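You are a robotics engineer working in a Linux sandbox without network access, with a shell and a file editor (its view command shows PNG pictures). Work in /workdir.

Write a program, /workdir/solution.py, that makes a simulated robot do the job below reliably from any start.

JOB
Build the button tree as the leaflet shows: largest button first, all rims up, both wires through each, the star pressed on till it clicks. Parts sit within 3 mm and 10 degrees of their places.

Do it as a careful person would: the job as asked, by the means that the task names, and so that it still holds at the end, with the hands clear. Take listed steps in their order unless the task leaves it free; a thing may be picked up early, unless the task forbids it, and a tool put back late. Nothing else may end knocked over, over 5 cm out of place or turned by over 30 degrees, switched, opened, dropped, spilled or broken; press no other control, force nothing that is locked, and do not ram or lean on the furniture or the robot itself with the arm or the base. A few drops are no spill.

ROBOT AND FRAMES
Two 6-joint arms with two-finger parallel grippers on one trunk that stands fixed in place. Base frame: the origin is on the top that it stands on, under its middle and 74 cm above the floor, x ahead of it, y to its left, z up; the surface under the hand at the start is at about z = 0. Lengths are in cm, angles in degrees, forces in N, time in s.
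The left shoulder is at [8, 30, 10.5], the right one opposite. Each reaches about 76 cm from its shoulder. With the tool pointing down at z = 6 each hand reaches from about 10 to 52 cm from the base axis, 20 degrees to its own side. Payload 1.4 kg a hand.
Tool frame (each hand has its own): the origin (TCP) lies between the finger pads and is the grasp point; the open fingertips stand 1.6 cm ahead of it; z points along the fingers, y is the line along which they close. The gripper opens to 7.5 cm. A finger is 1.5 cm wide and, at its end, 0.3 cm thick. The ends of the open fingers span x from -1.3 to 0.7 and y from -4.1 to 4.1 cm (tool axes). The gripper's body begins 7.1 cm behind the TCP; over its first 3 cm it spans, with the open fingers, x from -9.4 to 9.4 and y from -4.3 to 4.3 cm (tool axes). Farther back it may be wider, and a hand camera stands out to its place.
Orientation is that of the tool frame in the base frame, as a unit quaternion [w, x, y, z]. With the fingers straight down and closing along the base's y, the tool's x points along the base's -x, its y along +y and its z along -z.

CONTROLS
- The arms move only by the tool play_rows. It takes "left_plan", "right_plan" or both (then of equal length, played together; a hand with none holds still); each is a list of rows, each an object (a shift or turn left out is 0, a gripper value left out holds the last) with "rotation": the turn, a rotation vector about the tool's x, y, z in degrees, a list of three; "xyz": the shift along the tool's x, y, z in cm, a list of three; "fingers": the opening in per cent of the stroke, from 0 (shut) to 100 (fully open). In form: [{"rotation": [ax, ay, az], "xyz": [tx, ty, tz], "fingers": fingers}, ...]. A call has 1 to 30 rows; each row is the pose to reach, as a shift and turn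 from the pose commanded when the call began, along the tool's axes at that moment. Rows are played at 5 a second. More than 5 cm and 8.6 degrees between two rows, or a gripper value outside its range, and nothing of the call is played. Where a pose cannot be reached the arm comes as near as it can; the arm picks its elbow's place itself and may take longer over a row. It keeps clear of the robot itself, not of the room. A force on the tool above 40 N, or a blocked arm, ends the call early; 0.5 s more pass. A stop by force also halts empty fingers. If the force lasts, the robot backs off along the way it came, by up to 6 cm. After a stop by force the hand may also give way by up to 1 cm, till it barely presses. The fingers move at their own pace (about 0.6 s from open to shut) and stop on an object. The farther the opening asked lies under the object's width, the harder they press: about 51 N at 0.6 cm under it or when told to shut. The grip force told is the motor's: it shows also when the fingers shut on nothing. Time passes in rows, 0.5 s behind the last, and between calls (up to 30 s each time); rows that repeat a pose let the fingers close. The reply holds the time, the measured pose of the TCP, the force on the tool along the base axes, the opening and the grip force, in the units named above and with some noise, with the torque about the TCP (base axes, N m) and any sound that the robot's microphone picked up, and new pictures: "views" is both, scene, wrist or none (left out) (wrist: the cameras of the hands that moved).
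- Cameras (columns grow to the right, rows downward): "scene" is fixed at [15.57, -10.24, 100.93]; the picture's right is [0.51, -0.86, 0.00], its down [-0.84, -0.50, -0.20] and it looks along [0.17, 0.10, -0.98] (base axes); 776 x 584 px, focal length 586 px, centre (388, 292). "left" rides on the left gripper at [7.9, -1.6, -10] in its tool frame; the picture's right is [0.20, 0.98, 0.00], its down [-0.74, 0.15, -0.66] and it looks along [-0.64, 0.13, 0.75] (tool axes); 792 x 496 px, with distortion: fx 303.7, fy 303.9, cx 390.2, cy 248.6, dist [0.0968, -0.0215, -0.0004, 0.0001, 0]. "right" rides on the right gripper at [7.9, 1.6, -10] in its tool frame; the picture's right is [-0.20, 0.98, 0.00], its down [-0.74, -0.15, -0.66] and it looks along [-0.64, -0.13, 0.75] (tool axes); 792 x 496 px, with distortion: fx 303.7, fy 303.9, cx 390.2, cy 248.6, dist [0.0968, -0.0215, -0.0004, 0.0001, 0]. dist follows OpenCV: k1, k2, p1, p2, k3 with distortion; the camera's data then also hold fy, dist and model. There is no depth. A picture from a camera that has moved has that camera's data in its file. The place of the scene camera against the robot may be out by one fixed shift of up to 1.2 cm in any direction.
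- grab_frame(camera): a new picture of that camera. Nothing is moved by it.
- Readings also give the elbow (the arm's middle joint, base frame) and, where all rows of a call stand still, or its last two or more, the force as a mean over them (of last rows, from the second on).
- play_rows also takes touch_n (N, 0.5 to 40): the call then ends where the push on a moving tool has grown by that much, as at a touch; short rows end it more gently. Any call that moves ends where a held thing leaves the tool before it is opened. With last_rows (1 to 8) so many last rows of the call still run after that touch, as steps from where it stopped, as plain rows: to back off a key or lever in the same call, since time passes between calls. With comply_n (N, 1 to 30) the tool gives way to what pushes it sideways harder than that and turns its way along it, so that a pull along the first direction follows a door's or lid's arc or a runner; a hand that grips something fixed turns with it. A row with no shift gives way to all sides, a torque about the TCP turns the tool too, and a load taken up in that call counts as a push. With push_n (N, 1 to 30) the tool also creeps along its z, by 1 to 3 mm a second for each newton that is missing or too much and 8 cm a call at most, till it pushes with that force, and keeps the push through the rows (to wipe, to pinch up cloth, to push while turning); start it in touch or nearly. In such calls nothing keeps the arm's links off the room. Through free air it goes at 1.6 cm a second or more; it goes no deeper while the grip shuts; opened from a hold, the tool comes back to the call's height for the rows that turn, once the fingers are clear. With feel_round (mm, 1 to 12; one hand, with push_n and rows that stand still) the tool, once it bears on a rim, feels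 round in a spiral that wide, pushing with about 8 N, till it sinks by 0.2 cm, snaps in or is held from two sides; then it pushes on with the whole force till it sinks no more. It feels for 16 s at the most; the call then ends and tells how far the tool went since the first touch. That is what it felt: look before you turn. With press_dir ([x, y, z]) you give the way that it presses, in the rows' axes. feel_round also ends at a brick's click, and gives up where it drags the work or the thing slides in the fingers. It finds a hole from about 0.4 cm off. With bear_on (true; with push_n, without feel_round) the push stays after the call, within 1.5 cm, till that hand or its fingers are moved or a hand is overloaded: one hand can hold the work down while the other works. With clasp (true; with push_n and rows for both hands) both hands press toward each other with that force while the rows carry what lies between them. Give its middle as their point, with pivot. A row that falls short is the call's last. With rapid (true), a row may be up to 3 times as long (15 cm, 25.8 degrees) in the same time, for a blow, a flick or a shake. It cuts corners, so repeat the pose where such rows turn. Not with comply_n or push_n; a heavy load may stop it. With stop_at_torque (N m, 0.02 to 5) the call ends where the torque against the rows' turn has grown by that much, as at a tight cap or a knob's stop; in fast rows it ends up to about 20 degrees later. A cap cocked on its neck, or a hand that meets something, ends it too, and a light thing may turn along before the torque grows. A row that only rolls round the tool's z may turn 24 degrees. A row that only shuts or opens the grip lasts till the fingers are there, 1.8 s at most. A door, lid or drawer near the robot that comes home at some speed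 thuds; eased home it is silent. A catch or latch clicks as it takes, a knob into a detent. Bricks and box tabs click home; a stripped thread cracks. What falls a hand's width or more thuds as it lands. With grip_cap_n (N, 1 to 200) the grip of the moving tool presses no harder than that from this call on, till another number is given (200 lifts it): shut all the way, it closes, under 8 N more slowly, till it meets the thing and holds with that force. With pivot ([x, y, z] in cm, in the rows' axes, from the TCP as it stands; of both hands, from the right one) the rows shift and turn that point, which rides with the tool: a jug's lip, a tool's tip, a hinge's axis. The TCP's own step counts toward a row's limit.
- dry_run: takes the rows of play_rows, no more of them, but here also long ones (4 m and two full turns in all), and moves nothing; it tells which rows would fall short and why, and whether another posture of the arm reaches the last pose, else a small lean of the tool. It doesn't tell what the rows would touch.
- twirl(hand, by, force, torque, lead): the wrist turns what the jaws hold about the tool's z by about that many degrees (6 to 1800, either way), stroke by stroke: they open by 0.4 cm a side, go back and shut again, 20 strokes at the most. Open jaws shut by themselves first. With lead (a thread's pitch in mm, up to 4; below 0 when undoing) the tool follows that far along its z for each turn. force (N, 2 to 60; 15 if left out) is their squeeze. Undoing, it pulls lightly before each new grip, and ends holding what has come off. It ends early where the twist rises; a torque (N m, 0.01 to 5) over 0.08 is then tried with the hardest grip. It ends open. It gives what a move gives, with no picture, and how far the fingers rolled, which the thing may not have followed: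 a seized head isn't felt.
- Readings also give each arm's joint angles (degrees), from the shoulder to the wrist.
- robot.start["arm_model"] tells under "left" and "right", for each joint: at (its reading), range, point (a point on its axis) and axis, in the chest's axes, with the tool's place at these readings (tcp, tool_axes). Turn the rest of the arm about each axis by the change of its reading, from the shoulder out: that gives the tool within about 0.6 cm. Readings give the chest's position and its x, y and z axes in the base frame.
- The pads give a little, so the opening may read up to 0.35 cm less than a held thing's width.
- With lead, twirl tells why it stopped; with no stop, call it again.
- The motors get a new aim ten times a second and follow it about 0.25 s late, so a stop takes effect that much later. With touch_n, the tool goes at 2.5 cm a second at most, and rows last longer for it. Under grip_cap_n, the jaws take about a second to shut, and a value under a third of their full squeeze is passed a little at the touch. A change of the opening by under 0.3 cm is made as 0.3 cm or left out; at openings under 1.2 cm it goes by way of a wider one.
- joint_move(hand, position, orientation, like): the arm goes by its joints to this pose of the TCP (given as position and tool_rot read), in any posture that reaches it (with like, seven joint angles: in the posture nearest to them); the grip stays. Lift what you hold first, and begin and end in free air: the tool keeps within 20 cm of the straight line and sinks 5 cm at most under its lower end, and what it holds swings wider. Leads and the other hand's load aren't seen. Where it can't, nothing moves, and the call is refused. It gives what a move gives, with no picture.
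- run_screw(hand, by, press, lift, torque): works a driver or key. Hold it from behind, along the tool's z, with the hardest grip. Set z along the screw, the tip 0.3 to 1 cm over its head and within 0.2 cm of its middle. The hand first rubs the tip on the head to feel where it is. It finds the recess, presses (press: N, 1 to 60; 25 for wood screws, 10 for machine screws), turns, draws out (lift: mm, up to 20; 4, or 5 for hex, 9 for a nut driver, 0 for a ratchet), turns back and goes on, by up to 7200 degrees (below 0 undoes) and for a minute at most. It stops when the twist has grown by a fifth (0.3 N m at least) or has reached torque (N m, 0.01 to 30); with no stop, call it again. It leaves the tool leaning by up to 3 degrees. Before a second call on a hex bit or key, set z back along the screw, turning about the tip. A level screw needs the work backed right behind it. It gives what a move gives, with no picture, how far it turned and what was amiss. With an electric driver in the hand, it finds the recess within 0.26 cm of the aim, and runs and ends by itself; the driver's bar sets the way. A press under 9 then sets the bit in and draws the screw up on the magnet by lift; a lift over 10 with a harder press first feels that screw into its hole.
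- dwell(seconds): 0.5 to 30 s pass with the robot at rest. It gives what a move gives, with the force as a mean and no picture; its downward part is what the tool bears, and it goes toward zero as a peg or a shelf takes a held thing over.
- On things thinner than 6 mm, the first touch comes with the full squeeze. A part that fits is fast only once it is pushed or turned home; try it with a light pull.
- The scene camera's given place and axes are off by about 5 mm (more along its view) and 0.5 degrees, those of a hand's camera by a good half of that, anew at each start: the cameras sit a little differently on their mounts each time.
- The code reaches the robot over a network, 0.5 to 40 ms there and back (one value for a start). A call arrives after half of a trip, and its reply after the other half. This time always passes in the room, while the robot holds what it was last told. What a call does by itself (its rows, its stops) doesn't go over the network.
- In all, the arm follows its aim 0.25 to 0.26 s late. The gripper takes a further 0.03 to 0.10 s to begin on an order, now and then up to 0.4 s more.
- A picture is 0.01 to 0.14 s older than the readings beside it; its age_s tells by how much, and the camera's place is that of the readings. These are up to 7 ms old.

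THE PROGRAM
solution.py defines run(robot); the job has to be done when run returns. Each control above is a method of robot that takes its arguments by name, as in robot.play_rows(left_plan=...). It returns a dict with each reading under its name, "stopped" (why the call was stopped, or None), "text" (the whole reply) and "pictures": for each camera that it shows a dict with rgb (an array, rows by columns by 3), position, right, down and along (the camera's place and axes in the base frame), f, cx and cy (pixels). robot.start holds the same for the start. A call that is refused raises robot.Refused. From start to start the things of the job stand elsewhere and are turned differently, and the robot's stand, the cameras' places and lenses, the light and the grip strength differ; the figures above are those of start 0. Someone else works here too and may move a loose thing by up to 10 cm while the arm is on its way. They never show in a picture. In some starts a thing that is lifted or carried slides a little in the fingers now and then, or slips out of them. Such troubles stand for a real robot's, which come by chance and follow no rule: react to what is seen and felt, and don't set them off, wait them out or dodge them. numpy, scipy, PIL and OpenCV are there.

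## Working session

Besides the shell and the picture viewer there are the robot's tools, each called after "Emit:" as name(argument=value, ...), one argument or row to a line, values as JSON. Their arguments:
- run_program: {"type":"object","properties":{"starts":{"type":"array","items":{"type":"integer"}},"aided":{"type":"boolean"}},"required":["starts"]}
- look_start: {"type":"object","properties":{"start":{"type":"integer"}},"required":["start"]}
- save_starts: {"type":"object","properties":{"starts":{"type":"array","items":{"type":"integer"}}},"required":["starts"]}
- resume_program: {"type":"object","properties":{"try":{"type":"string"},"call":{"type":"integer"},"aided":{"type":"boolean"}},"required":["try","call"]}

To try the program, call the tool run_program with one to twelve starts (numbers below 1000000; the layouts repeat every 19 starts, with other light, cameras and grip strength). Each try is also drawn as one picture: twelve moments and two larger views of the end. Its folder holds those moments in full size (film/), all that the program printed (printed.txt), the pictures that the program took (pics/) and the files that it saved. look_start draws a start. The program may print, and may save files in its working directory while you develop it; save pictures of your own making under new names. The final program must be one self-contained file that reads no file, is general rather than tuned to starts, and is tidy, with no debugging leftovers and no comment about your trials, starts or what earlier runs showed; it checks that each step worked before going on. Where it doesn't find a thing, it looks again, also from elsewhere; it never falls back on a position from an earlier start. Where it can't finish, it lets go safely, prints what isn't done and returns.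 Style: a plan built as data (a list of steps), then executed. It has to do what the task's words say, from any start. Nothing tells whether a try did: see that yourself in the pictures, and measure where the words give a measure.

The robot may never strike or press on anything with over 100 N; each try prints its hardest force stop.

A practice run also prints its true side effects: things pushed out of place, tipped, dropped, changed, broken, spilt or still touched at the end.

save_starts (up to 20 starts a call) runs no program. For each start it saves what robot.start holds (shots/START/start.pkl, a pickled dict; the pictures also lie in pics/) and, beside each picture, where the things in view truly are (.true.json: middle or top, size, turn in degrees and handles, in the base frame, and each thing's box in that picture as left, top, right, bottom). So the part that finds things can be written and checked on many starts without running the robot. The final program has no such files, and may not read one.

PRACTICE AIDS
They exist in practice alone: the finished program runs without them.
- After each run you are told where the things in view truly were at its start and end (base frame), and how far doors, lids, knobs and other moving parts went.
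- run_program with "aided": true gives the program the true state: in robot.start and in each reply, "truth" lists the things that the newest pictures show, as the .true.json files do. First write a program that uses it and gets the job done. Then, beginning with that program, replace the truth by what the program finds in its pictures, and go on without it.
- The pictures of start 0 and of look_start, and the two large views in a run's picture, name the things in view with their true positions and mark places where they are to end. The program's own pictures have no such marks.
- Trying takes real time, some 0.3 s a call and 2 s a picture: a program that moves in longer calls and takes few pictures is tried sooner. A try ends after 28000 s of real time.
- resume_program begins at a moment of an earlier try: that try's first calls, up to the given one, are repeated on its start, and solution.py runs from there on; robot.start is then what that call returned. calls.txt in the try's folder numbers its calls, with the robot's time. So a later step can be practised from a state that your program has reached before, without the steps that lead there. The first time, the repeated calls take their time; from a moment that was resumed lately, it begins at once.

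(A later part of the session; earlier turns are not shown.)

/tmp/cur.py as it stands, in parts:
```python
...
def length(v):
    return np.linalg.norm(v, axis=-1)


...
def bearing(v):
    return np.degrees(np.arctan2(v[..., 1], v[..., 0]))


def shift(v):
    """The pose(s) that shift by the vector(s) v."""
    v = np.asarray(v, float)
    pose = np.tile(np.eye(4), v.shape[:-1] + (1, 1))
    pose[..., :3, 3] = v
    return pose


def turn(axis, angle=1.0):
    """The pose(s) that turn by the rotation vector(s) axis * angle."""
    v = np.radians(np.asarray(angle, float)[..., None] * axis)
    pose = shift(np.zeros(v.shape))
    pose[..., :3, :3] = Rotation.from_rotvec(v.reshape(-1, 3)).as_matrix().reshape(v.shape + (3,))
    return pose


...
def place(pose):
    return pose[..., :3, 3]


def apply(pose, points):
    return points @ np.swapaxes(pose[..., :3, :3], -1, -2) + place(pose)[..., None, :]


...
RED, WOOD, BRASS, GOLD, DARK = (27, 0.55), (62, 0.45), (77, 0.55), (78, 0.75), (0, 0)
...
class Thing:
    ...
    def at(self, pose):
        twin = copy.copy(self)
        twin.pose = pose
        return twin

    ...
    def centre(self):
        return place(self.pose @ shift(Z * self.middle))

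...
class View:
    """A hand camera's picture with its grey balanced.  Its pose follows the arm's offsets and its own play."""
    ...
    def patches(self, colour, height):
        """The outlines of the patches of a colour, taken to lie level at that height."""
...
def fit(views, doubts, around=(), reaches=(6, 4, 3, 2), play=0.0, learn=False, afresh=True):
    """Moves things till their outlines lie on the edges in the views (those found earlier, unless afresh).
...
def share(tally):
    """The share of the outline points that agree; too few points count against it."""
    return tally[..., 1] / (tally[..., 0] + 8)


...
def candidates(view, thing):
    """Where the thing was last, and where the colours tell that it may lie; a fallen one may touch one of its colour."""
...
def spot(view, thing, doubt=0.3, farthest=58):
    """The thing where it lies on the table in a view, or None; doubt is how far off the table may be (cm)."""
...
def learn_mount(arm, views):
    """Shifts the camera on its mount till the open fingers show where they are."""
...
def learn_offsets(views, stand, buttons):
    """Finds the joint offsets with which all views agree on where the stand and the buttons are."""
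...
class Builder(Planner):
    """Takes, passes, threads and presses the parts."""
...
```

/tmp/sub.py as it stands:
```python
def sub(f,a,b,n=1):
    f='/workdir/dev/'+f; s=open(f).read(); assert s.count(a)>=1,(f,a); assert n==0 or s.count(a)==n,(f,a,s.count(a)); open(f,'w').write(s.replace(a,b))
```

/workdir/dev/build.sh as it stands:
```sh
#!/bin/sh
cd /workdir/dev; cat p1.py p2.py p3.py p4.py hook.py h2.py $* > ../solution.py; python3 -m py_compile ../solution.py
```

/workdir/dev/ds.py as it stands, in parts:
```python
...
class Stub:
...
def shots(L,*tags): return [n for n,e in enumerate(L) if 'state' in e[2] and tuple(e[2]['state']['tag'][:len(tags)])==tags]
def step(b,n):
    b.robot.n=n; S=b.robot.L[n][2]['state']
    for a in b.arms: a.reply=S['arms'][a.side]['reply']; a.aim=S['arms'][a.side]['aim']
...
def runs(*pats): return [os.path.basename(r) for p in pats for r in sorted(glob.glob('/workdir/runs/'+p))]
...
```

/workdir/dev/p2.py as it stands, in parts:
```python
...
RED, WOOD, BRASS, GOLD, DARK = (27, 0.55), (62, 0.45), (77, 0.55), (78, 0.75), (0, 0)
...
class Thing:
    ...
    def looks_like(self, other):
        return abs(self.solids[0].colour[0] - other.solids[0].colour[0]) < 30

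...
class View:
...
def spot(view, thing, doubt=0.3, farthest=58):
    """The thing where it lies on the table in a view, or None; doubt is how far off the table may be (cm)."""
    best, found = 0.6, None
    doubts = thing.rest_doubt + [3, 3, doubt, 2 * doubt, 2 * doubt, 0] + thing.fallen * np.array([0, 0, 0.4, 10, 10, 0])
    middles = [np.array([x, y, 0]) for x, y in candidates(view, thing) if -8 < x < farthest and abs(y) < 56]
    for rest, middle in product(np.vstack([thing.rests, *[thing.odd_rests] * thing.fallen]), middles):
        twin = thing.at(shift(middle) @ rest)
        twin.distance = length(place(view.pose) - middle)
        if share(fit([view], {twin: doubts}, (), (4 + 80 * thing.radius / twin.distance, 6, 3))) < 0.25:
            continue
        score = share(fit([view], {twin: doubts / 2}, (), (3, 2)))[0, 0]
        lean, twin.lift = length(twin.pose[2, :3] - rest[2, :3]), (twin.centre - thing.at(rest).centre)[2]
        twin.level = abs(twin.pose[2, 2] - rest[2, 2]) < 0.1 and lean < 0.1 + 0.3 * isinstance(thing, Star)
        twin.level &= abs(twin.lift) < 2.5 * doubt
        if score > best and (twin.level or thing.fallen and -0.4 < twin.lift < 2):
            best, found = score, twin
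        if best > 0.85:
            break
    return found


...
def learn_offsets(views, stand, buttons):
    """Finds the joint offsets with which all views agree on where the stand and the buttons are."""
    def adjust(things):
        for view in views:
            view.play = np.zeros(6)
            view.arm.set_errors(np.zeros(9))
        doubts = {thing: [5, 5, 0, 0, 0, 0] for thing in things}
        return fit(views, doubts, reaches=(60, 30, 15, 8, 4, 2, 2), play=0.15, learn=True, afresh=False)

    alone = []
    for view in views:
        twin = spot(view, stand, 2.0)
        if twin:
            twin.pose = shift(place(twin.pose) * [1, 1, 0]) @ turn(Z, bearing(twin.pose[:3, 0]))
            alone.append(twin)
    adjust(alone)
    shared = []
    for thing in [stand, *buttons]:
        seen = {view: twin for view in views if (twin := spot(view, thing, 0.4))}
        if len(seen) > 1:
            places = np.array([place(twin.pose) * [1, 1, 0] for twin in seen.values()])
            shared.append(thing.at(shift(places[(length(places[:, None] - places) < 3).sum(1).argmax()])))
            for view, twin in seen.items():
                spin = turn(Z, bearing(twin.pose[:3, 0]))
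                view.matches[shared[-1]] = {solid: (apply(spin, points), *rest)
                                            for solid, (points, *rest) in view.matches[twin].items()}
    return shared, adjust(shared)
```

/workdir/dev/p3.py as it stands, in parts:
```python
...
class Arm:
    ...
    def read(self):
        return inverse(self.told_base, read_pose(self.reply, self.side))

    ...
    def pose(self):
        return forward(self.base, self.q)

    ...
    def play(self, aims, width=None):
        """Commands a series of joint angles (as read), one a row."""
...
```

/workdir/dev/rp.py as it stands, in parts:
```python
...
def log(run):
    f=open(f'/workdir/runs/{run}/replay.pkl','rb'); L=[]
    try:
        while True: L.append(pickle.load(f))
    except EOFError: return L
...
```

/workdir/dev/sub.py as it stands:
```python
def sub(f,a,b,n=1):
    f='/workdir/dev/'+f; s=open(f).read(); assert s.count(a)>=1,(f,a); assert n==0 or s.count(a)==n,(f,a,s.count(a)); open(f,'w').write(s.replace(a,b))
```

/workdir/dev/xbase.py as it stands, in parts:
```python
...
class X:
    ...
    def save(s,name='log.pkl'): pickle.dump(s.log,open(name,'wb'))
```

```bash
cd /workdir/dev; export OMP_NUM_THREADS=1; cat > sv.py <<'E'
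# survey replay: python3 sv.py run [first count]
from ds import *
def sviews(L,first,count):
    b=Builder(Stub(L)); V=[]
    for n in shots(L,'view_of','survey')[first:first+count]:
        side=L[n][1]['camera']; a=b.arms[side=='right']; step(b,n); V.append(View(L[n][2]['pictures'][side],a)); V[-1].n=n
    for a in b.arms: learn_mount(a,[v for v in V if v.arm is a])
    return b,V
if __name__=='__main__':
  for r in runs(sys.argv[1]):
    L=log(r); b,V=sviews(L,int(sys.argv[2]),int(sys.argv[3]))
    print(r,len(shots(L,'view_of','survey')),'stand seen',[int(bool(spot(v,b.stand,2.0))) for v in V])
    sh,t=learn_offsets(V,b.stand,b.loose[:-1]); print([x.name[:3] for x in sh])
    for v,x in zip(V,t): print(v.arm.side[0],v.n,' '.join('%4.2f'%s if c else '  - ' for s,c in zip(share(x),x[:,0])),v.play.round(1))
    for a in b.arms: print(a.errors,place(a.mount-a.told_mount))
E
python3 sv.py '022_start30' 0 12; python3 sv.py '022_start68' 0 12; python3 - <<'E'
from sv import *
L=log('022_start30'); b,V=sviews(L,0,12)
import PIL.Image as I
ims=[cv2.resize(L[v.n][2]['pictures'][v.arm.side]['rgb'],None,fx=.42,fy=.42,interpolation=cv2.INTER_AREA) for v in V]
ims+=[ims[0]*0]*(12-len(ims))
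I.fromarray(np.vstack([np.hstack(ims[k:k+4]) for k in (0,4,8)])).save('/tmp/m.png')
E
```

```text
022_start30 40 stand seen [0, 0, 0, 0, 0, 1, 0, 1, 1, 1, 1, 0]
['sta', '5.8', '5.3', '4.8', '4.3', '3.8', '3.2', '2.6']
l 3   -    -  0.89   -    -    -  0.70   -  [ 0.1  0.  -0.  -0.1  0.1 -0. ]
l 5   -    -    -    -    -    -    -    -  [0. 0. 0. 0. 0. 0.]
l 7 0.73   -    -    -  0.88   -  0.55 0.76 [-0.1  0.1  0.2  0.2  0.1  0.1]
l 9   -    -    -    -    -    -    -  0.86 [-0.1  0.1  0.1  0.1 -0.1  0. ]
l 11   -    -  0.82   -  0.86   -  0.72   -  [ 0.1 -0.1 -0.2 -0.1 -0.3 -0.1]
r 14 0.87 0.92 0.89   -    -    -  0.65 0.77 [-0.  -0.1 -0.1 -0.   0.2  0.1]
r 16   -    -    -    -    -    -    -    -  [0. 0. 0. 0. 0. 0.]
r 18 0.63   -  0.86 0.76 0.87 0.78 0.72 0.84 [ 0.   0.1 -0.  -0.  -0.4 -0.1]
r 20 0.78   -    -    -    -    -    -  0.85 [-0.   0.   0.1  0.1 -0.1 -0.1]
r 22 0.91   -    -  0.82   -  0.84 0.78 0.79 [ 0.  -0.  -0.  -0.   0.3  0.1]
l 25 0.79 0.89 0.91   -    -    -  0.69   -  [-0.   0.   0.   0.1  0.3  0.1]
l 27   -  0.87 0.78   -    -    -  0.69 0.76 [ 0.1 -0.1 -0.1 -0.1 -0.1 -0.1]
[ 0.18  0.2  -1.29  5.57  2.28  0.01 -0.16  0.12 -0.01] [ 0.21  0.29 -0.17]
[ 0.7   0.13  0.3   3.97 -0.26 -0.5   0.16 -0.13  0.01] [ 0.11  0.29 -0.18]
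022_start68 20 stand seen [0, 0, 0, 0, 1, 1, 0, 1, 1, 1, 1, 0]
['sta', '5.8', '5.3', '4.8', '4.3', '3.8', '3.2', '2.6']
l 3 0.58   -  0.89   -    -    -  0.76   -  [ 0.1 -0.2 -0.1  0.   0.1 -0.1]
l 5   -    -    -    -    -    -    -    -  [0. 0. 0. 0. 0. 0.]
l 7 0.70 0.00 0.63   -  0.63   -  0.52 0.75 [-0.1  0.2  0.1  0.1 -0.   0.1]
l 9   -    -    -    -    -    -    -  0.82 [-0.1  0.1  0.1  0.1 -0.1 -0. ]
l 11 0.57   -    -    -  0.87   -  0.72   -  [ 0.  -0.3 -0.2 -0.1 -0.1 -0. ]
r 14 0.86 0.92 0.87   -    -    -  0.66 0.78 [-0.  -0.1 -0.1 -0.1  0.2  0.1]
r 16   -    -    -    -    -    -    -    -  [0. 0. 0. 0. 0. 0.]
r 18 0.67   -  0.87 0.76 0.87 0.78   -  0.84 [ 0.   0.1  0.   0.  -0.3 -0.1]
r 20 0.82   -    -    -    -    -    -  0.85 [ 0.   0.1  0.1  0.  -0.2 -0.1]
r 22 0.87   -    -  0.82   -  0.84 0.62 0.79 [ 0.  -0.  -0.   0.   0.3  0.1]
l 26 0.69 0.00 0.67   -    -  0.75 0.74   -  [ 0.1  0.1  0.1 -0.   0.1 -0. ]
l 29   -    -    -    -    -    -    -    -  [0. 0. 0. 0. 0. 0.]
[ 0.18 -0.06 -0.4   5.18  2.57 -0.01 -0.49  0.08  0.15] [ 0.14  0.11 -0.24]
[ 1.05  0.28  0.41  3.91 -0.08 -0.8   0.5  -0.07  0.03] [0.08 0.1  0.32]
```

View /tmp/m.png

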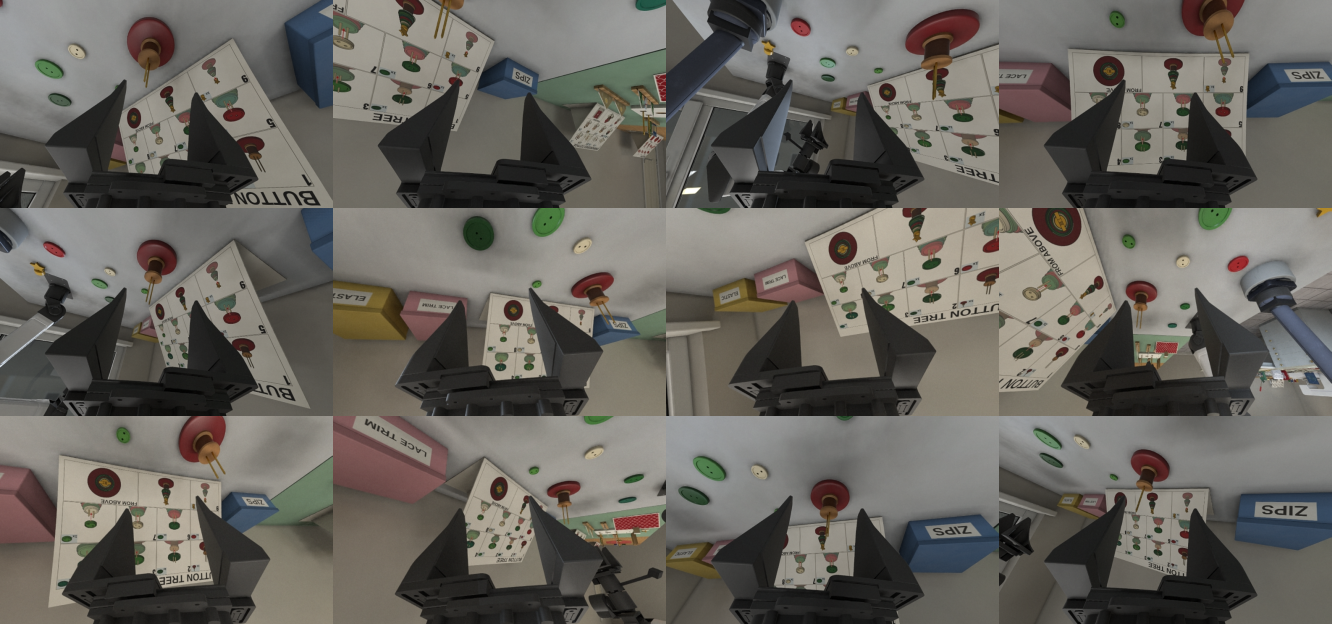

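```bash
cd /workdir/dev; export OMP_NUM_THREADS=1; python3 - <<'E'
from sub import sub
sub('p2.py','''lean < 0.1 + 0.3 * isinstance(thing, Star)''','''lean < 0.07 + doubt / 10 + 0.3 * isinstance(thing, Star)''')
E
cat > sv2.py <<'E'
from sv import *
def do(r):
    L=log(r); S=[L[n][1]['camera'] for n in shots(L,'view_of','survey')]; k=S.index('right'); k+=(S[k:]+['left']).index('left')
    b,V=sviews(L,0,k); seen=''.join(str(int(bool(spot(v,b.stand,2.0)))) for v in V)
    sh,t=learn_offsets(V,b.stand,b.loose[:-1]); ag=(share(t)>.45).sum(1)
    return f"{r} {len(S)} {seen} {''.join(map(str,ag))} "+' '.join(str(a.errors[:6].round(1)) for a in b.arms)
import multiprocessing as mp
print('\n'.join(mp.Pool(2).map(do,runs(*sys.argv[1:]),1)))
E
python3 sv2.py '022_*' '021_*' '019_*'
```

```text
022_start11 20 0010010111 3041140624 [ 0.2  0.1 -0.3  4.9  1.9 -0.1] [ 0.9  0.1  0.4  3.9 -0.3 -0.9]
022_start21 20 0010010111 5053062437 [-0.8  0.  -0.4 -0.2  3.9 -1. ] [-0.3 -0.2  0.9  1.5 -1.7  0.7]
022_start30 40 0000010111 0000250725 [-3.5 -0.6 -2.  -2.3  4.8 -9.4] [-0.3 -0.   0.7  3.8 -0.3 -0.4]
022_start49 20 1010010111 3041340725 [ 0.3  0.1 -1.2  5.4  2.   0.3] [ 0.8  0.1  0.1  4.2 -0.3 -0.6]
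022_start68 20 1000110111 3052350625 [ 0.2  0.  -0.8  5.6  2.5  0.2] [ 0.9  0.4  0.3  4.  -0.1 -0.8]
021_start11 20 0010110111 2041230724 [ 0.5 -0.1 -0.4  5.1  1.7  0.2] [ 0.8  0.2  0.5  3.9 -0.2 -0.9]
021_start12 10 0010100100 4242577426 [ 0.7  0.2 -0.8  4.6  0.1  4.1] [ 0.7  0.2 -0.6  0.8 -1.4 -0.7]
021_start13 10 1010010001 6335562446 [ 0.8  0.4 -0.7 -1.5 -2.1  0.1] [-0.6  0.3 -0.4  1.4  1.4  2.1]
021_start2 10 0010010111 5053261448 [-1.   0.1 -0.1 -0.4  3.8 -1.4] [-0.3 -0.2  0.9  1.1 -1.5  0.5]
021_start3 10 0000000100 6224371445 [-0.   0.4 -1.1  2.6  0.8 -0.7] [-0.3 -0.1  0.6  0.9  0.4 -2. ]
021_start4 10 0001100111 2154551726 [ 0.1  0.  -0.2  4.9  0.1  1.2] [-0.1  0.4  0.2 -5.3 -0.2  1.4]
019_start10 10 0000000001 3231361748 [-0.   0.6 -1.8  1.2  0.6  1.6] [ 0.3  0.4  0.8  1.4 -0.5 -0.1]
019_start11 20 0010110111 2041240724 [ 0.3  0.1 -0.1  4.7  1.7 -0.1] [ 0.9  0.2  0.4  3.9 -0.3 -0.9]
019_start12 10 0010100100 4232577426 [ 0.7  0.3 -1.2  4.9  0.2  4.1] [ 0.8  0.2 -0.8  0.9 -1.5 -0.5]
019_start13 10 1010010101 6334562546 [ 0.8  0.5 -1.1 -1.2 -2.1  0.1] [-0.3  0.2  0.5  0.3  1.1  2.4]
019_start14 10 0000100001 3232561426 [ 0.7  0.3 -1.4 -2.1 -0.4  2.7] [ 0.2  0.1 -0.8 -1.9 -0.2 -1. ]
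019_start2 10 0010010111 5053361448 [-1.   0.1 -0.3 -0.2  3.9 -1.5] [-0.4 -0.3  0.6  1.6 -1.5  0.5]
019_start4 10 0001100111 3143551726 [ 0.4  0.2 -0.5  5.1  0.   1.5] [-0.2  0.4  0.  -5.3 -0.1  1.3]
019_start5 10 1000000111 4322240757 [-0.1  0.1 -0.2  0.4 -2.  -0.3] [ 0.3 -0.2  0.   1.3 -3.   1.6]
019_start6 10 0011010101 3336162657 [ 0.1  0.2 -0.4  1.5 -0.2 -2.6] [-0.5  0.1  0.   4.5  0.6  0.6]
019_start7 10 0000110101 3333471647 [ 0.1  0.  -1.  -0.5  1.7 -0.4] [-0.5  0.3  0.  -1.4 -0.2 -0. ]
019_start8 10 0011110000 2144451533 [-0.1 -0.  -0.9  0.7  0.5  0.9] [-0.9  0.1  0.   0.   1.9  1.4]
019_start9 10 1001100111 6125540548 [-0.5  0.1 -1.  -1.   2.1 -0.6] [ 0.4 -0.2  0.6 -0.2 -2.4  0.2]
```

```bash
cd /workdir/dev; export OMP_NUM_THREADS=1; cat > /tmp/q5.py <<'E'
import sys; sys.path.insert(0,'/workdir/dev')
from sv import *
for r in ('022_start30','021_start3','019_start10'):
  L=log(r); b,V=sviews(L,0,10); thing=b.stand; doubt=2.0
  for i,view in enumerate(V):
    doubts = thing.rest_doubt + [3, 3, doubt, 2 * doubt, 2 * doubt, 0]
    ar=[round(cv2.moments(o)['m00']/thing.area,2) for o in view.patches(RED,.7)]; o=''
    for x,y in candidates(view,thing):
        twin=thing.at(shift([x,y,0])); d=length(place(view.pose)-twin.centre)
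        s1=share(fit([view],{twin:doubts},(),(4+400/d,6,3)))[0,0]; t=fit([view],{twin:doubts/2},(),(3,2))
        o+=f' | ({x:.0f},{y:.0f}) d{d:.0f} s1 {s1:.2f} s2 {share(t)[0,0]:.2f} n{t[0,0,0]:.0f} z{twin.centre[2]:.1f} lean {length(twin.pose[2,:2]):.2f}'
    print(r,i,ar,o)
E
python3 /tmp/q5.py | cut -c1-200
```

```text
022_start30 0 [0.35, 1.0, 0.67, 0.18, 0.05, 1.02, 0.0]  | (52,-24) d60 s1 0.11 s2 0.10 n132 z0.7 lean 0.06 | (74,11) d58 s1 0.24 s2 0.24 n128 z-1.6 lean 0.02 | (33,8) d32 s1 0.62 s2 0.56 n292 z0.9 lea
022_start30 1 [1.2, 0.23, 0.78, 0.08, 0.04, 0.02, 0.03, 0.12, 0.03]  | (93,24) d85 s1 0.21 s2 0.36 n28 z-1.0 lean 0.12 | (78,2) d70 s1 0.17 s2 0.18 n112 z-1.5 lean 0.04
022_start30 2 [0.12, 0.14, 0.3, 1.3]  | (33,6) d39 s1 0.26 s2 0.37 n329 z1.1 lean 0.07
022_start30 3 [0.63, 0.37, 0.02, 0.18, 1.13, 0.06, 0.24]  | (74,29) d67 s1 0.15 s2 0.17 n54 z-0.7 lean 0.05 | (52,-16) d45 s1 0.13 s2 0.15 n129 z0.9 lean 0.24
022_start30 4 [1.41, 1.1, 0.2, 0.07, 0.21, 1.17]  | (87,-9) d80 s1 0.08 s2 0.11 n114 z-1.0 lean 0.18 | (54,-30) d75 s1 0.09 s2 0.08 n106 z-0.2 lean 0.08 | (34,9) d38 s1 0.55 s2 0.59 n253 z1.3 lean 0.0
022_start30 5 [0.13, 1.47, 0.04, 7.83, 1.46]  | (58,-2) d58 s1 0.09 s2 0.10 n133 z-1.4 lean 0.15 | (37,17) d55 s1 0.82 s2 0.87 n223 z2.7 lean 0.08
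022_start30 6 [0.6, 1.58, 0.01, 0.08]  | (69,-30) d66 s1 0.06 s2 0.08 n120 z-2.2 lean 0.06 | (56,-8) d48 s1 0.14 s2 0.15 n139 z-0.6 lean 0.10
022_start30 7 [0.4, 1.31, 0.15, 0.03, 0.2, 0.61]  | (34,16) d47 s1 0.65 s2 0.65 n194 z2.1 lean 0.08 | (50,-3) d38 s1 0.10 s2 0.10 n285 z-0.2 lean 0.07
022_start30 8 [0.33, 0.06, 0.85, 0.04, 0.17, 0.77, 1.06]  | (67,-26) d59 s1 0.04 s2 0.04 n204 z0.2 lean 0.01 | (50,-8) d42 s1 0.13 s2 0.20 n161 z-5.8 lean 0.22 | (34,15) d38 s1 0.67 s2 0.79 n247 z2.0 
022_start30 9 [0.12, 1.28, 1.26]  | (35,14) d56 s1 0.91 s2 0.91 n171 z1.3 lean 0.07 | (55,1) d54 s1 0.08 s2 0.10 n142 z-1.0 lean 0.03
021_start3 0 [0.85, 1.08, 0.21, 0.07, 0.21]  | (95,8) d77 s1 0.44 s2 0.47 n47 z0.1 lean 0.15 | (61,-22) d64 s1 0.13 s2 0.16 n129 z-0.7 lean 0.06
021_start3 1 [3.8, 0.76, 0.08, 0.05, 0.31]  | (92,1) d82 s1 0.16 s2 0.17 n97 z-0.1 lean 0.03
021_start3 2 [0.42, 0.24, 0.12, 0.04] 
021_start3 3 [0.56, 1.3, 0.26, 0.08, 0.21]  | (87,8) d79 s1 0.13 s2 0.14 n99 z0.1 lean 0.09 | (64,-16) d59 s1 0.16 s2 0.20 n123 z0.5 lean 0.28
021_start3 4 [0.5, 1.19, 0.24, 0.08, 0.73]  | (84,-19) d83 s1 0.34 s2 0.42 n15 z0.1 lean 0.05 | (62,-26) d75 s1 0.12 s2 0.17 n105 z-2.3 lean 0.02 | (15,6) d39 s1 0.28 s2 0.32 n258 z-0.9 lean 0.04
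021_start3 5 [0.24, 1.35, 0.2, 0.31]  | (65,-9) d62 s1 0.11 s2 0.14 n132 z-0.1 lean 0.09
021_start3 6 [1.74, 0.37, 0.14, 0.03] 
021_start3 7 [0.4, 1.04, 0.18]  | (14,8) d43 s1 0.91 s2 0.91 n86 z0.5 lean 0.02
021_start3 8 [0.67, 0.32, 0.19, 5.22, 0.91]  | (94,33) d88 s1 0.14 s2 0.21 n95 z0.8 lean 0.06 | (59,-12) d49 s1 0.08 s2 0.16 n189 z-1.7 lean 0.14
021_start3 9 [0.2, 1.23, 0.6, 9.61, 0.2]  | (64,-6) d56 s1 0.10 s2 0.08 n144 z-0.6 lean 0.08 | (17,8) d49 s1 0.09 s2 0.11 n234 z0.8 lean 0.09
019_start10 0 [0.15, 0.73, 0.57, 0.12, 0.06, 0.19, 0.01]  | (62,-13) d58 s1 0.11 s2 0.11 n134 z0.4 lean 0.08 | (80,19) d62 s1 0.13 s2 0.13 n132 z-1.2 lean 0.11
019_start10 1 [2.56, 0.52, 0.06, 0.24, 0.95]  | (84,10) d74 s1 0.14 s2 0.15 n94 z-0.6 lean 0.09 | (69,-12) d64 s1 0.09 s2 0.09 n191 z0.3 lean 0.02
019_start10 2 [1.25, 0.23, 0.06]  | (64,-13) d71 s1 0.07 s2 0.10 n156 z1.4 lean 0.01
019_start10 3 [0.48, 0.86, 0.23, 0.03]  | (62,-8) d56 s1 0.17 s2 0.19 n51 z-0.7 lean 0.11
019_start10 4 [0.29, 0.62, 0.68, 0.14, 0.19, 0.05, 0.02, 0.3, 0.03]  | (62,-16) d67 s1 0.05 s2 0.06 n122 z0.2 lean 0.04 | (83,6) d69 s1 0.09 s2 0.10 n149 z-0.6 lean 0.05
019_start10 5 [1.7, 1.73, 0.21, 0.45] 
019_start10 6 [1.69, 0.38]  | (69,-8) d60 s1 0.10 s2 0.12 n105 z-1.5 lean 0.13
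019_start10 7 [0.58, 0.04, 0.71, 0.04, 0.23, 0.2, 0.04]  | (77,35) d78 s1 0.09 s2 0.10 n156 z0.2 lean 0.07 | (19,13) d45 s1 0.33 s2 0.33 n158 z0.6 lean 0.11
019_start10 8 [0.79, 0.38, 0.95, 0.21, 0.05, 8.92]  | (89,44) d89 s1 0.13 s2 0.18 n81 z0.1 lean 0.09 | (63,-8) d52 s1 0.23 s2 0.30 n87 z0.8 lean 0.27
019_start10 9 [0.29, 1.75, 0.09, 1.04, 0.21]  | (18,11) d51 s1 0.87 s2 0.90 n237 z-0.0 lean 0.04
```

```bash
cd /workdir/dev; export OMP_NUM_THREADS=1; python3 - <<'E'
from sub import sub
sub('p2.py','''        twin.distance = length(place(view.pose) - middle)
        if share(fit([view], {twin: doubts}, (), (4 + 80 * thing.radius / twin.distance, 6, 3))) < 0.25:
''','''        twin.solids = [solid for solid in thing.solids if solid.colour != BRASS]  # the wires may be turned any way
        twin.distance = length(place(view.pose) - middle)
        reach = 4 + 80 * thing.radius / twin.distance
        if share(fit([view], {twin: doubts}, (), [reach] * (1 + (doubt > 1)) + [6, 3])) < 0.25:
''')
a=open('p2.py').read(); i=a.index('    alone = []\n')
a=a[:i]+'''    # First by the height and tilt at which unmistakable things seem to lie, then by their places in all views.
    plain = [stand] + [one for one in buttons if sum(one.looks_like(other) for other in buttons) == 1]
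    adjust([twin.at(flat(twin.pose)) for view in views for thing in plain if (twin := spot(view, thing, 2.0))])
    shared = []
    for thing in [stand, *buttons]:
        seen = {view: twin for view in views if (twin := spot(view, thing, 0.4))}
        if len(seen) > 1:
            places = np.array([place(twin.pose) * [1, 1, 0] for twin in seen.values()])
            shared.append(thing.at(shift(places[(length(places[:, None] - places) < 3).sum(1).argmax()])))
            for view, twin in seen.items():
                spin = turn(Z, bearing(twin.pose[:3, 0]))
                view.matches[shared[-1]] = {solid: (apply(spin, points), *rest)
                                            for solid, (points, *rest) in view.matches[twin].items()}
    return shared, adjust(shared)
'''
a=a.replace('''    adjust([twin.at(flat(twin.pose)) for view in views for thing in plain if (twin := spot(view, thing, 2.0))])
''','''    alone = [twin for view in views for thing in plain if (twin := spot(view, thing, 2.0))]
    for twin in alone:
        twin.pose = shift(place(twin.pose) * [1, 1, 0]) @ turn(Z, bearing(twin.pose[:3, 0]))
    adjust(alone)
''')
open('p2.py','w').write(a)
E
python3 sv2.py '022_*' '021_*' '019_*'
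```

```text
022_start11 20 1010110111 3041230624 [-0.5  0.  -0.1  4.6  1.8 -0.1] [ 0.5  0.1 -0.   4.3 -0.3 -0.7]
022_start21 20 1011110111 5154262437 [-0.8  0.2 -1.   0.4  4.2 -1.4] [ 0.3 -0.2  1.3  0.9 -2.1  1. ]
022_start30 40 1010110111 2041440725 [-0.3  0.2 -1.2  5.5  2.2  0.1] [ 0.2  0.2  0.   4.2 -0.3 -0.4]
022_start49 20 1010110111 2041440725 [-0.3  0.1 -0.9  5.2  2.   0.3] [ 0.2  0.1 -0.4  4.6 -0.3 -0.4]
022_start68 20 1010110111 3052350625 [-0.5  0.3 -0.7  5.3  2.2  0.5] [ 0.3  0.3 -0.2  4.4 -0.1 -0.5]
021_start11 20 1010110111 3041230724 [-0.5  0.  -0.1  4.7  1.8 -0. ] [ 0.4  0.2 -0.1  4.4 -0.3 -0.7]
021_start12 10 0010110100 4232577426 [ 0.4  0.1 -1.   4.8  0.1  4.2] [ 0.3  0.2 -0.8  1.  -1.4 -0.6]
021_start13 10 1011110111 6335662456 [ 0.9  0.5 -1.1 -1.2 -2.1  0.1] [-0.5  0.3 -0.2  1.1  1.2  2.2]
021_start2 10 1011110111 5154561448 [-0.9  0.2 -0.6 -0.   4.  -1.6] [ 0.3 -0.1  1.3  0.6 -1.9  0.8]
021_start3 10 0000100101 5243471545 [ 0.   0.5 -1.2  2.7  0.9 -0.6] [-0.3 -0.1  0.6  0.8  0.4 -1.9]
021_start4 10 1001110111 3164561726 [ 0.4  0.2 -0.1  4.7  0.1  1.3] [ 0.1  0.4  0.2 -5.4 -0.3  1.4]
019_start10 10 0000000101 3221361758 [-0.1  0.5 -1.6  1.1  0.6  1.6] [ 0.3  0.3  0.8  1.5 -0.5 -0.1]
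019_start11 20 1010110111 3041340624 [-0.5  0.  -0.   4.6  1.8 -0.1] [ 0.5  0.2 -0.   4.2 -0.3 -0.6]
019_start12 10 0010100100 4232577426 [ 0.4  0.1 -1.   4.8  0.1  4.2] [ 0.4  0.2 -1.   1.1 -1.5 -0.5]
019_start13 10 1011110111 6334662556 [ 0.9  0.6 -1.3 -1.  -2.1  0.1] [-0.3  0.2  0.4  0.6  1.2  2.2]
019_start14 10 1000110101 3232561526 [ 0.3  0.2 -1.2 -2.2 -0.4  2.7] [ 0.   0.3 -0.2 -2.6 -0.2 -0.7]
019_start2 10 1011110111 5154561448 [-1.   0.2 -0.6 -0.1  4.1 -1.7] [ 0.3 -0.2  1.2  0.8 -1.9  0.8]
019_start4 10 1001110111 4163561726 [ 0.5  0.3 -0.5  4.9  0.1  1.5] [-0.   0.5  0.1 -5.5 -0.1  1.3]
019_start5 10 1101110111 4422350757 [ 0.3  0.1 -0.5  0.6 -1.9 -0.3] [ 0.6 -0.2  0.2  1.2 -2.9  1.4]
019_start6 10 1011110111 4336262667 [ 0.   0.2 -0.1  1.2 -0.2 -2.6] [-0.5  0.  -0.2  4.7  0.6  0.7]
019_start7 10 1010110101 4343471647 [-0.4  0.3 -1.2 -0.4  1.8 -0.8] [-0.2  0.1  0.5 -1.8 -0.4  0.2]
019_start8 10 0011111011 2144462544 [ 0.2  0.2 -0.8  0.4  0.7  0.8] [-0.5 -0.   0.3 -0.2  1.8  1.5]
019_start9 10 1011110111 6135550548 [-0.3  0.3 -1.2 -0.9  2.1 -0.5] [ 0.6 -0.1  0.8 -0.3 -2.3  0.2]
```

```bash
cd /workdir/dev
./build.sh
```

```text
(no output)
```

Emit:
run_program(
  starts=[118,125,126,129,130,131,132,121,114,115],
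  aided=true,
)

```text
start 118: the program ran to its end; ended at 586 s after 530 calls; force stops 0; side effects: none; picture: runs/023_start118/film.png
truly, at the start (base frame, cm): tree stand middle [39.6, 7.8, 6.4], turned -139.0 degrees; coat button middle [35.9, -20.3, 0.4], turned 74.0 degrees; coat button middle [15.7, 6.7, 0.4], turned 10.0 degrees; coat button middle [32.0, 23.9, 0.4], turned 73.0 degrees; coat button middle [32.9, -3.7, 0.4], turned -19.0 degrees; coat button middle [23.6, 20.7, 0.4], turned 11.0 degrees; coat button middle [19.1, -0.4, 0.4], turned 57.0 degrees; coat button middle [24.3, 3.3, 0.4], turned -6.0 degrees; tree star middle [23.7, -11.7, 0.9], turned -166.0 degrees; stock box middle [61.5, 34.5, 4.1], turned -90.0 degrees; stock box middle [61.5, -37.5, 4.1], turned -90.0 degrees; leaflet middle [59.6, -1.1, 13.3], turned -88.0 degrees; stock box middle [61.5, -57.5, 4.1], turned -90.0 degrees
truly, at the end (base frame, cm): tree stand middle [39.6, 7.8, 6.4], turned -139.0 degrees; coat button middle [39.6, 7.8, 6.6], turned 41.0 degrees; coat button middle [39.6, 7.9, 7.4], turned 40.0 degrees; coat button middle [39.7, 7.8, 8.2], turned 41.0 degrees; coat button middle [39.7, 7.8, 9.0], turned 43.0 degrees; coat button middle [39.6, 7.8, 9.8], turned 42.0 degrees; coat button middle [39.7, 7.8, 10.6], turned 41.0 degrees; coat button middle [39.6, 7.8, 11.4], turned 42.0 degrees; tree star middle [39.6, 7.8, 14.1], turned 42.0 degrees; stock box middle [61.5, 34.5, 4.1], turned -90.0 degrees; stock box middle [61.5, -37.5, 4.1], turned -90.0 degrees
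thread the 3.8 cm button: the stand is not where it was
The button tree is built.

start 125: the program ran to its end; ended at 720 s after 609 calls; force stops 0; side effects: none; picture: runs/023_start125/film.png
truly, at the start (base frame, cm): tree stand middle [32.6, 10.9, 6.4], turned 144.0 degrees; coat button middle [25.7, -24.1, 0.4], turned 51.0 degrees; coat button middle [20.3, -12.8, 0.4], turned 160.0 degrees; coat button middle [17.0, 36.5, 0.4], turned -67.0 degrees; coat button middle [9.3, -3.4, 0.4], turned -59.0 degrees; coat button middle [16.1, 17.3, 0.4], turned -28.0 degrees; coat button middle [22.8, -2.6, 0.4], turned -76.0 degrees; coat button middle [35.1, -5.6, 0.4], turned -17.0 degrees; tree star middle [3.0, -16.1, 0.9], turned -178.0 degrees; stock box middle [56.5, -32.5, 4.1], turned -90.0 degrees; stock box middle [56.5, 39.5, 4.1], turned -90.0 degrees; leaflet middle [51.8, 2.8, 13.3], turned -91.0 degrees; stock box middle [56.5, -52.5, 4.1], turned -90.0 degrees
truly, at the end (base frame, cm): tree stand middle [32.6, 10.9, 6.4], turned 144.0 degrees; coat button middle [32.6, 10.8, 6.6], turned 146.0 degrees; coat button middle [32.6, 10.8, 7.4], turned 142.0 degrees; coat button middle [32.5, 10.9, 8.2], turned -34.0 degrees; coat button middle [32.6, 10.9, 9.0], turned 142.0 degrees; coat button middle [32.6, 10.9, 9.8], turned -38.0 degrees; coat button middle [32.6, 10.9, 10.6], turned -35.0 degrees; coat button middle [32.6, 10.9, 11.4], turned -37.0 degrees; tree star middle [32.6, 10.9, 14.1], turned -35.0 degrees; stock box middle [56.5, -32.5, 4.1], turned -90.0 degrees; stock box middle [56.5, 39.5, 4.1], turned -90.0 degrees; stock box middle [56.5, -52.5, 4.1], turned -90.0 degrees; leaflet middle [51.8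, 2.8, 13.3], turned -91.0 degrees; gable panel middle [35.4, 75.4, 4.4], turned -90.0 degrees
thread the 4.3 cm button: the right arm was stopped: stopped in row 6 (right hand): the held thing left the tool; the commanded pose is now the measured one
The button tree is built.

start 126: the program ran to its end; ended at 622 s after 557 calls; force stops 0; side effects: none; picture: runs/023_start126/film.png
truly, at the start (base frame, cm): tree stand middle [18.1, 5.0, 6.4], turned -16.0 degrees; coat button middle [32.0, -24.4, 0.4], turned 61.0 degrees; coat button middle [30.4, 14.3, 0.4], turned 38.0 degrees; coat button middle [36.9, 37.5, 0.4], turned 57.0 degrees; coat button middle [21.5, -4.9, 0.4], turned -2.0 degrees; coat button middle [27.4, 24.0, 0.4], turned -30.0 degrees; coat button middle [31.7, 0.0, 0.4], turned 48.0 degrees; coat button middle [38.0, 22.8, 0.4], turned -156.0 degrees; tree star middle [15.4, -7.9, 0.9], turned -1.0 degrees; stock box middle [61.5, -27.5, 4.1], turned -90.0 degrees; leaflet middle [56.2, 8.7, 13.3], turned -88.0 degrees; stock box middle [61.5, 44.5, 4.1], turned -90.0 degrees; stock box middle [61.5, -47.5, 4.1], turned -90.0 degrees
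truly, at the end (base frame, cm): tree stand middle [18.1, 5.0, 6.4], turned -16.0 degrees; coat button middle [18.1, 5.0, 6.6], turned 164.0 degrees; coat button middle [18.1, 5.0, 7.4], turned -19.0 degrees; coat button middle [18.0, 5.0, 8.2], turned -14.0 degrees; coat button middle [18.1, 5.0, 9.0], turned -20.0 degrees; coat button middle [18.0, 5.0, 9.8], turned -16.0 degrees; coat button middle [18.0, 5.0, 10.6], turned -16.0 degrees; coat button middle [18.1, 4.9, 11.4], turned 163.0 degrees; tree star middle [18.1, 5.0, 14.1], turned 164.0 degrees; stock box middle [61.5, 44.5, 4.1], turned -90.0 degrees; stock box middle [61.5, -27.5, 4.1], turned -90.0 degrees; stock box middle [61.5, -47.5, 4.1], turned -90.0 degrees; leaflet middle [56.2, 8.7, 13.3], turned -88.0 degrees
thread the 4.8 cm button: the left arm was stopped: stopped in row 16 (left hand): the held thing left the tool; the commanded pose is now the measured one
press the star on: the left arm was stopped: stopped in row 6 (left hand): the held thing left the tool; the commanded pose is now the measured one
The button tree is built.

start 129: the program ran to its end; ended at 550 s after 482 calls; force stops 0; side effects: none; picture: runs/023_start129/film.png
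truly, at the start (base frame, cm): tree stand middle [16.8, 6.7, 6.4], turned -38.0 degrees; coat button middle [41.2, -15.4, 0.4], turned -163.0 degrees; coat button middle [32.4, 20.5, 0.4], turned -90.0 degrees; coat button middle [37.5, 29.7, 0.4], turned -10.0 degrees; coat button middle [17.1, -11.4, 0.4], turned 110.0 degrees; coat button middle [21.1, 24.5, 0.4], turned -128.0 degrees; coat button middle [29.1, -3.8, 0.4], turned -61.0 degrees; coat button middle [39.7, -3.1, 0.4], turned 112.0 degrees; tree star middle [29.3, -28.2, 0.9], turned -5.0 degrees; stock box middle [66.5, -32.5, 4.1], turned -90.0 degrees; stock box middle [66.5, 39.5, 4.1], turned -90.0 degrees; stock box middle [66.5, -52.5, 4.1], turned -90.0 degrees; leaflet middle [64.4, 1.2, 13.3], turned -83.0 degrees
truly, at the end (base frame, cm): tree stand middle [16.8, 6.7, 6.4], turned -38.0 degrees; coat button middle [16.8, 6.6, 6.6], turned -36.0 degrees; coat button middle [16.8, 6.7, 7.4], turned 143.0 degrees; coat button middle [16.8, 6.7, 8.2], turned -37.0 degrees; coat button middle [16.8, 6.7, 9.0], turned 143.0 degrees; coat button middle [16.8, 6.7, 9.8], turned 142.0 degrees; coat button middle [16.7, 6.7, 10.6], turned -36.0 degrees; coat button middle [16.7, 6.7, 11.4], turned 143.0 degrees; tree star middle [16.8, 6.7, 14.1], turned 142.0 degrees; stock box middle [66.5, -32.5, 4.1], turned -90.0 degrees; stock box middle [66.5, 39.5, 4.1], turned -90.0 degrees
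thread the 4.3 cm button: the left arm was stopped: stopped in row 22 (left hand): the held thing left the tool; the commanded pose is now the measured one
The button tree is built.

start 130: the program ran to its end; ended at 606 s after 573 calls; force stops 0; side effects: none; picture: runs/023_start130/film.png
truly, at the start (base frame, cm): tree stand middle [40.8, 4.6, 6.4], turned -179.0 degrees; coat button middle [37.2, -30.2, 0.4], turned 64.0 degrees; coat button middle [21.3, 1.4, 0.4], turned 149.0 degrees; coat button middle [42.6, 23.9, 0.4], turned 44.0 degrees; coat button middle [21.6, -12.5, 0.4], turned -130.0 degrees; coat button middle [14.7, 14.6, 0.4], turned -113.0 degrees; coat button middle [30.7, -12.0, 0.4], turned 134.0 degrees; coat button middle [28.4, 3.8, 0.4], turned -65.0 degrees; tree star middle [28.8, -28.1, 0.9], turned -162.0 degrees; stock box middle [61.5, 34.5, 4.1], turned -90.0 degrees; stock box middle [61.5, -37.5, 4.1], turned -90.0 degrees; leaflet middle [59.2, -3.8, 13.3], turned -86.0 degrees; stock box middle [61.5, -57.5, 4.1], turned -90.0 degrees
truly, at the end (base frame, cm): tree stand middle [36.4, 11.4, 6.4], turned -177.0 degrees; coat button middle [36.5, 11.4, 6.6], turned -179.0 degrees; coat button middle [36.5, 11.4, 7.4], turned -176.0 degrees; coat button middle [36.5, 11.4, 8.2], turned 5.0 degrees; coat button middle [36.4, 11.4, 9.0], turned -176.0 degrees; coat button middle [36.4, 11.4, 9.8], turned 3.0 degrees; coat button middle [36.4, 11.4, 10.6], turned -176.0 degrees; coat button middle [36.4, 11.4, 11.4], turned 3.0 degrees; tree star middle [36.4, 11.4, 14.1], turned -177.0 degrees; stock box middle [61.5, 34.5, 4.1], turned -90.0 degrees; stock box middle [61.5, -37.5, 4.1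], turned -90.0 degrees
thread the 5.8 cm button: the stand is not where it was
The button tree is built.

start 131: the program ran to its end; ended at 624 s after 563 calls; force stops 0; side effects: none; picture: runs/023_start131/film.png
truly, at the start (base frame, cm): tree stand middle [35.5, 4.4, 6.4], turned 97.0 degrees; coat button middle [26.1, -15.5, 0.4], turned 125.0 degrees; coat button middle [21.9, 14.6, 0.4], turned -40.0 degrees; coat button middle [38.2, 30.7, 0.4], turned 146.0 degrees; coat button middle [23.6, 0.1, 0.4], turned -139.0 degrees; coat button middle [28.2, 25.0, 0.4], turned -83.0 degrees; coat button middle [35.3, -13.1, 0.4], turned -114.0 degrees; coat button middle [35.3, 22.3, 0.4], turned -138.0 degrees; tree star middle [13.0, -10.4, 0.9], turned 65.0 degrees; stock box middle [61.5, -27.5, 4.1], turned -90.0 degrees; leaflet middle [57.7, 12.3, 13.3], turned -88.0 degrees; stock box middle [61.5, 44.5, 4.1], turned -90.0 degrees; stock box middle [61.5, -47.5, 4.1], turned -90.0 degrees
truly, at the end (base frame, cm): tree stand middle [35.5, 4.4, 6.4], turned 97.0 degrees; coat button middle [35.5, 4.5, 6.6], turned 98.0 degrees; coat button middle [35.5, 4.4, 7.4], turned -83.0 degrees; coat button middle [35.4, 4.5, 8.2], turned 96.0 degrees; coat button middle [35.4, 4.5, 9.0], turned -82.0 degrees; coat button middle [35.4, 4.5, 9.8], turned -83.0 degrees; coat button middle [35.5, 4.5, 10.6], turned -87.0 degrees; coat button middle [35.4, 4.5, 11.4], turned -83.0 degrees; tree star middle [35.5, 4.4, 14.1], turned 97.0 degrees; stock box middle [61.5, -27.5, 4.1], turned -90.0 degrees; stock box middle [61.5, -47.5, 4.1], turned -90.0 degrees; stock box middle [61.5, 44.5, 4.1], turned -90.0 degrees; leaflet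 middle [57.7, 12.3, 13.3], turned -88.0 degrees
thread the 2.6 cm button: the left arm was stopped: stopped in row 8 (left hand): the held thing left the tool; the commanded pose is now the measured one
The button tree is built.

start 132: the program ran to its end; ended at 614 s after 515 calls; force stops 0; side effects: none; picture: runs/023_start132/film.png
truly, at the start (base frame, cm): tree stand middle [30.5, 3.1, 6.4], turned 165.0 degrees; coat button middle [12.5, 12.0, 0.4], turned 149.0 degrees; coat button middle [37.7, 22.4, 0.4], turned -154.0 degrees; coat button middle [19.0, -5.1, 0.4], turned 116.0 degrees; coat button middle [18.3, 22.8, 0.4], turned -159.0 degrees; coat button middle [27.4, -12.3, 0.4], turned 18.0 degrees; coat button middle [29.3, 12.6, 0.4], turned -124.0 degrees; tree star middle [19.5, -14.3, 0.9], turned 171.0 degrees; stock box middle [56.5, -27.5, 4.1], turned -90.0 degrees; stock box middle [56.5, 44.5, 4.1], turned -90.0 degrees; stock box middle [56.5, -47.5, 4.1], turned -90.0 degrees; leaflet middle [55.8, 3.9, 13.3], turned -93.0 degrees
truly, at the end (base frame, cm): tree stand middle [30.5, 3.1, 6.4], turned 166.0 degrees; coat button middle [30.6, 3.1, 6.6], turned -15.0 degrees; coat button middle [30.5, 3.1, 7.4], turned 166.0 degrees; coat button middle [30.5, 3.2, 8.2], turned 166.0 degrees; coat button middle [30.5, 3.1, 9.0], turned 166.0 degrees; coat button middle [30.5, 3.1, 9.8], turned 169.0 degrees; coat button middle [30.5, 3.1, 10.6], turned -16.0 degrees; coat button middle [30.5, 3.1, 11.4], turned 165.0 degrees; tree star middle [30.5, 3.1, 14.1], turned 170.0 degrees; stock box middle [56.5, -27.5, 4.1], turned -90.0 degrees; stock box middle [56.5, 44.5, 4.1], turned -90.0 degrees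; stock box middle [56.5, -47.5, 4.1], turned -90.0 degrees; leaflet middle [55.8, 3.9, 13.3], turned -93.0 degrees
The button tree is built.

start 121: the program ran to its end; ended at 620 s after 576 calls; force stops 0; side effects: none; picture: runs/023_start121/film.png
truly, at the start (base frame, cm): tree stand middle [26.4, 5.7, 6.4], turned 137.0 degrees; coat button middle [39.5, -18.5, 0.4], turned -128.0 degrees; coat button middle [25.4, 23.9, 0.4], turned 180.0 degrees; coat button middle [31.1, 39.0, 0.4], turned 155.0 degrees; coat button middle [20.6, -6.2, 0.4], turned 1.0 degrees; coat button middle [13.9, 34.9, 0.4], turned 109.0 degrees; coat button middle [42.2, 1.6, 0.4], turned 76.0 degrees; coat button middle [43.1, 12.2, 0.4], turned -150.0 degrees; tree star middle [28.1, -22.6, 0.9], turned -46.0 degrees; stock box middle [61.5, -27.5, 4.1], turned -90.0 degrees; stock box middle [61.5, 44.5, 4.1], turned -90.0 degrees; leaflet middle [57.4, 7.3, 13.3], turned -89.0 degrees; stock box middle [61.5, -47.5, 4.1], turned -90.0 degrees
truly, at the end (base frame, cm): tree stand middle [26.4, 5.7, 6.4], turned 137.0 degrees; coat button middle [26.4, 5.7, 6.6], turned -43.0 degrees; coat button middle [26.4, 5.8, 7.4], turned 136.0 degrees; coat button middle [26.3, 5.8, 8.2], turned 137.0 degrees; coat button middle [26.4, 5.7, 9.0], turned -42.0 degrees; coat button middle [26.4, 5.7, 9.8], turned 135.0 degrees; coat button middle [26.3, 5.8, 10.6], turned 140.0 degrees; coat button middle [26.4, 5.8, 11.4], turned 137.0 degrees; tree star middle [26.4, 5.7, 14.1], turned 138.0 degrees; stock box middle [61.5, 44.5, 4.1], turned -90.0 degrees; stock box middle [61.5, -27.5, 4.1], turned -90.0 degrees; stock box middle [61.5, -47.5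, 4.1], turned -90.0 degrees; leaflet middle [57.4, 7.3, 13.3], turned -89.0 degrees
press the star on: the right arm was stopped: stopped in row 16 (right hand): the held thing left the tool; the commanded pose is now the measured one
The button tree is built.

start 114: the program ran to its end; ended at 532 s after 548 calls; force stops 0; side effects: none; picture: runs/023_start114/film.png
truly, at the start (base frame, cm): tree stand middle [20.7, 1.7, 6.4], turned 138.0 degrees; coat button middle [37.4, -15.0, 0.4], turned 80.0 degrees; coat button middle [38.2, 12.8, 0.4], turned -137.0 degrees; coat button middle [49.8, 20.4, 0.4], turned -172.0 degrees; coat button middle [25.8, -11.7, 0.4], turned 49.0 degrees; coat button middle [24.1, 20.3, 0.4], turned -93.0 degrees; coat button middle [35.5, -3.4, 0.4], turned 117.0 degrees; coat button middle [35.0, 21.6, 0.4], turned 11.0 degrees; tree star middle [12.2, -15.6, 0.9], turned 144.0 degrees; stock box middle [66.5, -32.5, 4.1], turned -90.0 degrees; stock box middle [66.5, 39.5, 4.1], turned -90.0 degrees; leaflet middle [66.3, 8.5, 13.3], turned -88.0 degrees; stock box middle [66.5, -52.5, 4.1], turned -90.0 degrees
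truly, at the end (base frame, cm): tree stand middle [20.7, 1.8, 6.4], turned 138.0 degrees; coat button middle [20.8, 1.8, 6.6], turned 138.0 degrees; coat button middle [20.8, 1.8, 7.4], turned 138.0 degrees; coat button middle [20.8, 1.8, 8.2], turned 137.0 degrees; coat button middle [20.8, 1.7, 9.0], turned 139.0 degrees; coat button middle [20.8, 1.7, 9.8], turned 136.0 degrees; coat button middle [20.7, 1.8, 10.6], turned 140.0 degrees; coat button middle [20.8, 1.8, 11.4], turned -43.0 degrees; tree star middle [20.7, 1.8, 14.1], turned 140.0 degrees; stock box middle [66.5, 39.5, 4.1], turned -90.0 degrees; stock box middle [66.5, -32.5, 4.1], turned -90.0 degrees; cottage roof middle [24.0, 74.5, 4.5], turned -90.0 degrees; stock box middle [66.5, -52.5, 4.1], turned -90.0 degrees
The button tree is built.

start 115: the program ran to its end; ended at 699 s after 604 calls; force stops 0; side effects: none; picture: runs/023_start115/film.png
truly, at the start (base frame, cm): tree stand middle [39.2, 2.0, 6.4], turned -8.0 degrees; coat button middle [37.5, -24.8, 0.4], turned 88.0 degrees; coat button middle [25.6, -7.5, 0.4], turned 70.0 degrees; coat button middle [42.7, 19.8, 0.4], turned 14.0 degrees; coat button middle [12.7, -10.7, 0.4], turned 23.0 degrees; coat button middle [34.3, 25.3, 0.4], turned -178.0 degrees; coat button middle [48.1, -9.0, 0.4], turned -135.0 degrees; coat button middle [50.9, 1.3, 0.4], turned 151.0 degrees; tree star middle [33.2, -14.9, 0.9], turned -175.0 degrees; stock box middle [66.5, -32.5, 4.1], turned -90.0 degrees; stock box middle [66.5, 39.5, 4.1], turned -90.0 degrees; leaflet middle [66.0, 7.3, 13.3], turned -84.0 degrees; stock box middle [66.5, -52.5, 4.1], turned -90.0 degrees
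truly, at the end (base frame, cm): tree stand middle [39.2, 2.0, 6.4], turned -8.0 degrees; coat button middle [39.3, 2.1, 6.6], turned 170.0 degrees; coat button middle [39.2, 2.1, 7.4], turned 170.0 degrees; coat button middle [39.2, 2.1, 8.2], turned -8.0 degrees; coat button middle [39.2, 2.1, 9.0], turned 170.0 degrees; coat button middle [39.2, 2.1, 9.8], turned 172.0 degrees; coat button middle [39.2, 2.0, 10.6], turned 172.0 degrees; coat button middle [39.2, 2.1, 11.4], turned 172.0 degrees; tree star middle [45.5, 5.5, 0.9], turned -65.0 degrees; stock box middle [66.5, -32.5, 4.1], turned -90.0 degrees
thread the 4.3 cm button: the 4.3 cm button is not before the fingers
thread the 4.3 cm button: the right arm was stopped: out of reach
press the star on: the left arm was stopped: stopped in row 13 (left hand): the held thing left the tool; the commanded pose is now the measured one
press the star on: the left arm was stopped: stopped in row 15 (left hand): the held thing left the tool; the commanded pose is now the measured one
press the star on: the star lies where no hand can take it
press the star on: the star lies where no hand can take it
press the star on: the star lies where no hand can take it
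press the star on: the star lies where no hand can take it
press the star on: the star lies where no hand can take it
press the star on: the star lies where no hand can take it
press the star on: the star lies where no hand can take it
press the star on: the star lies where no hand can take it
Not done: press the star on; move the hands clear
```

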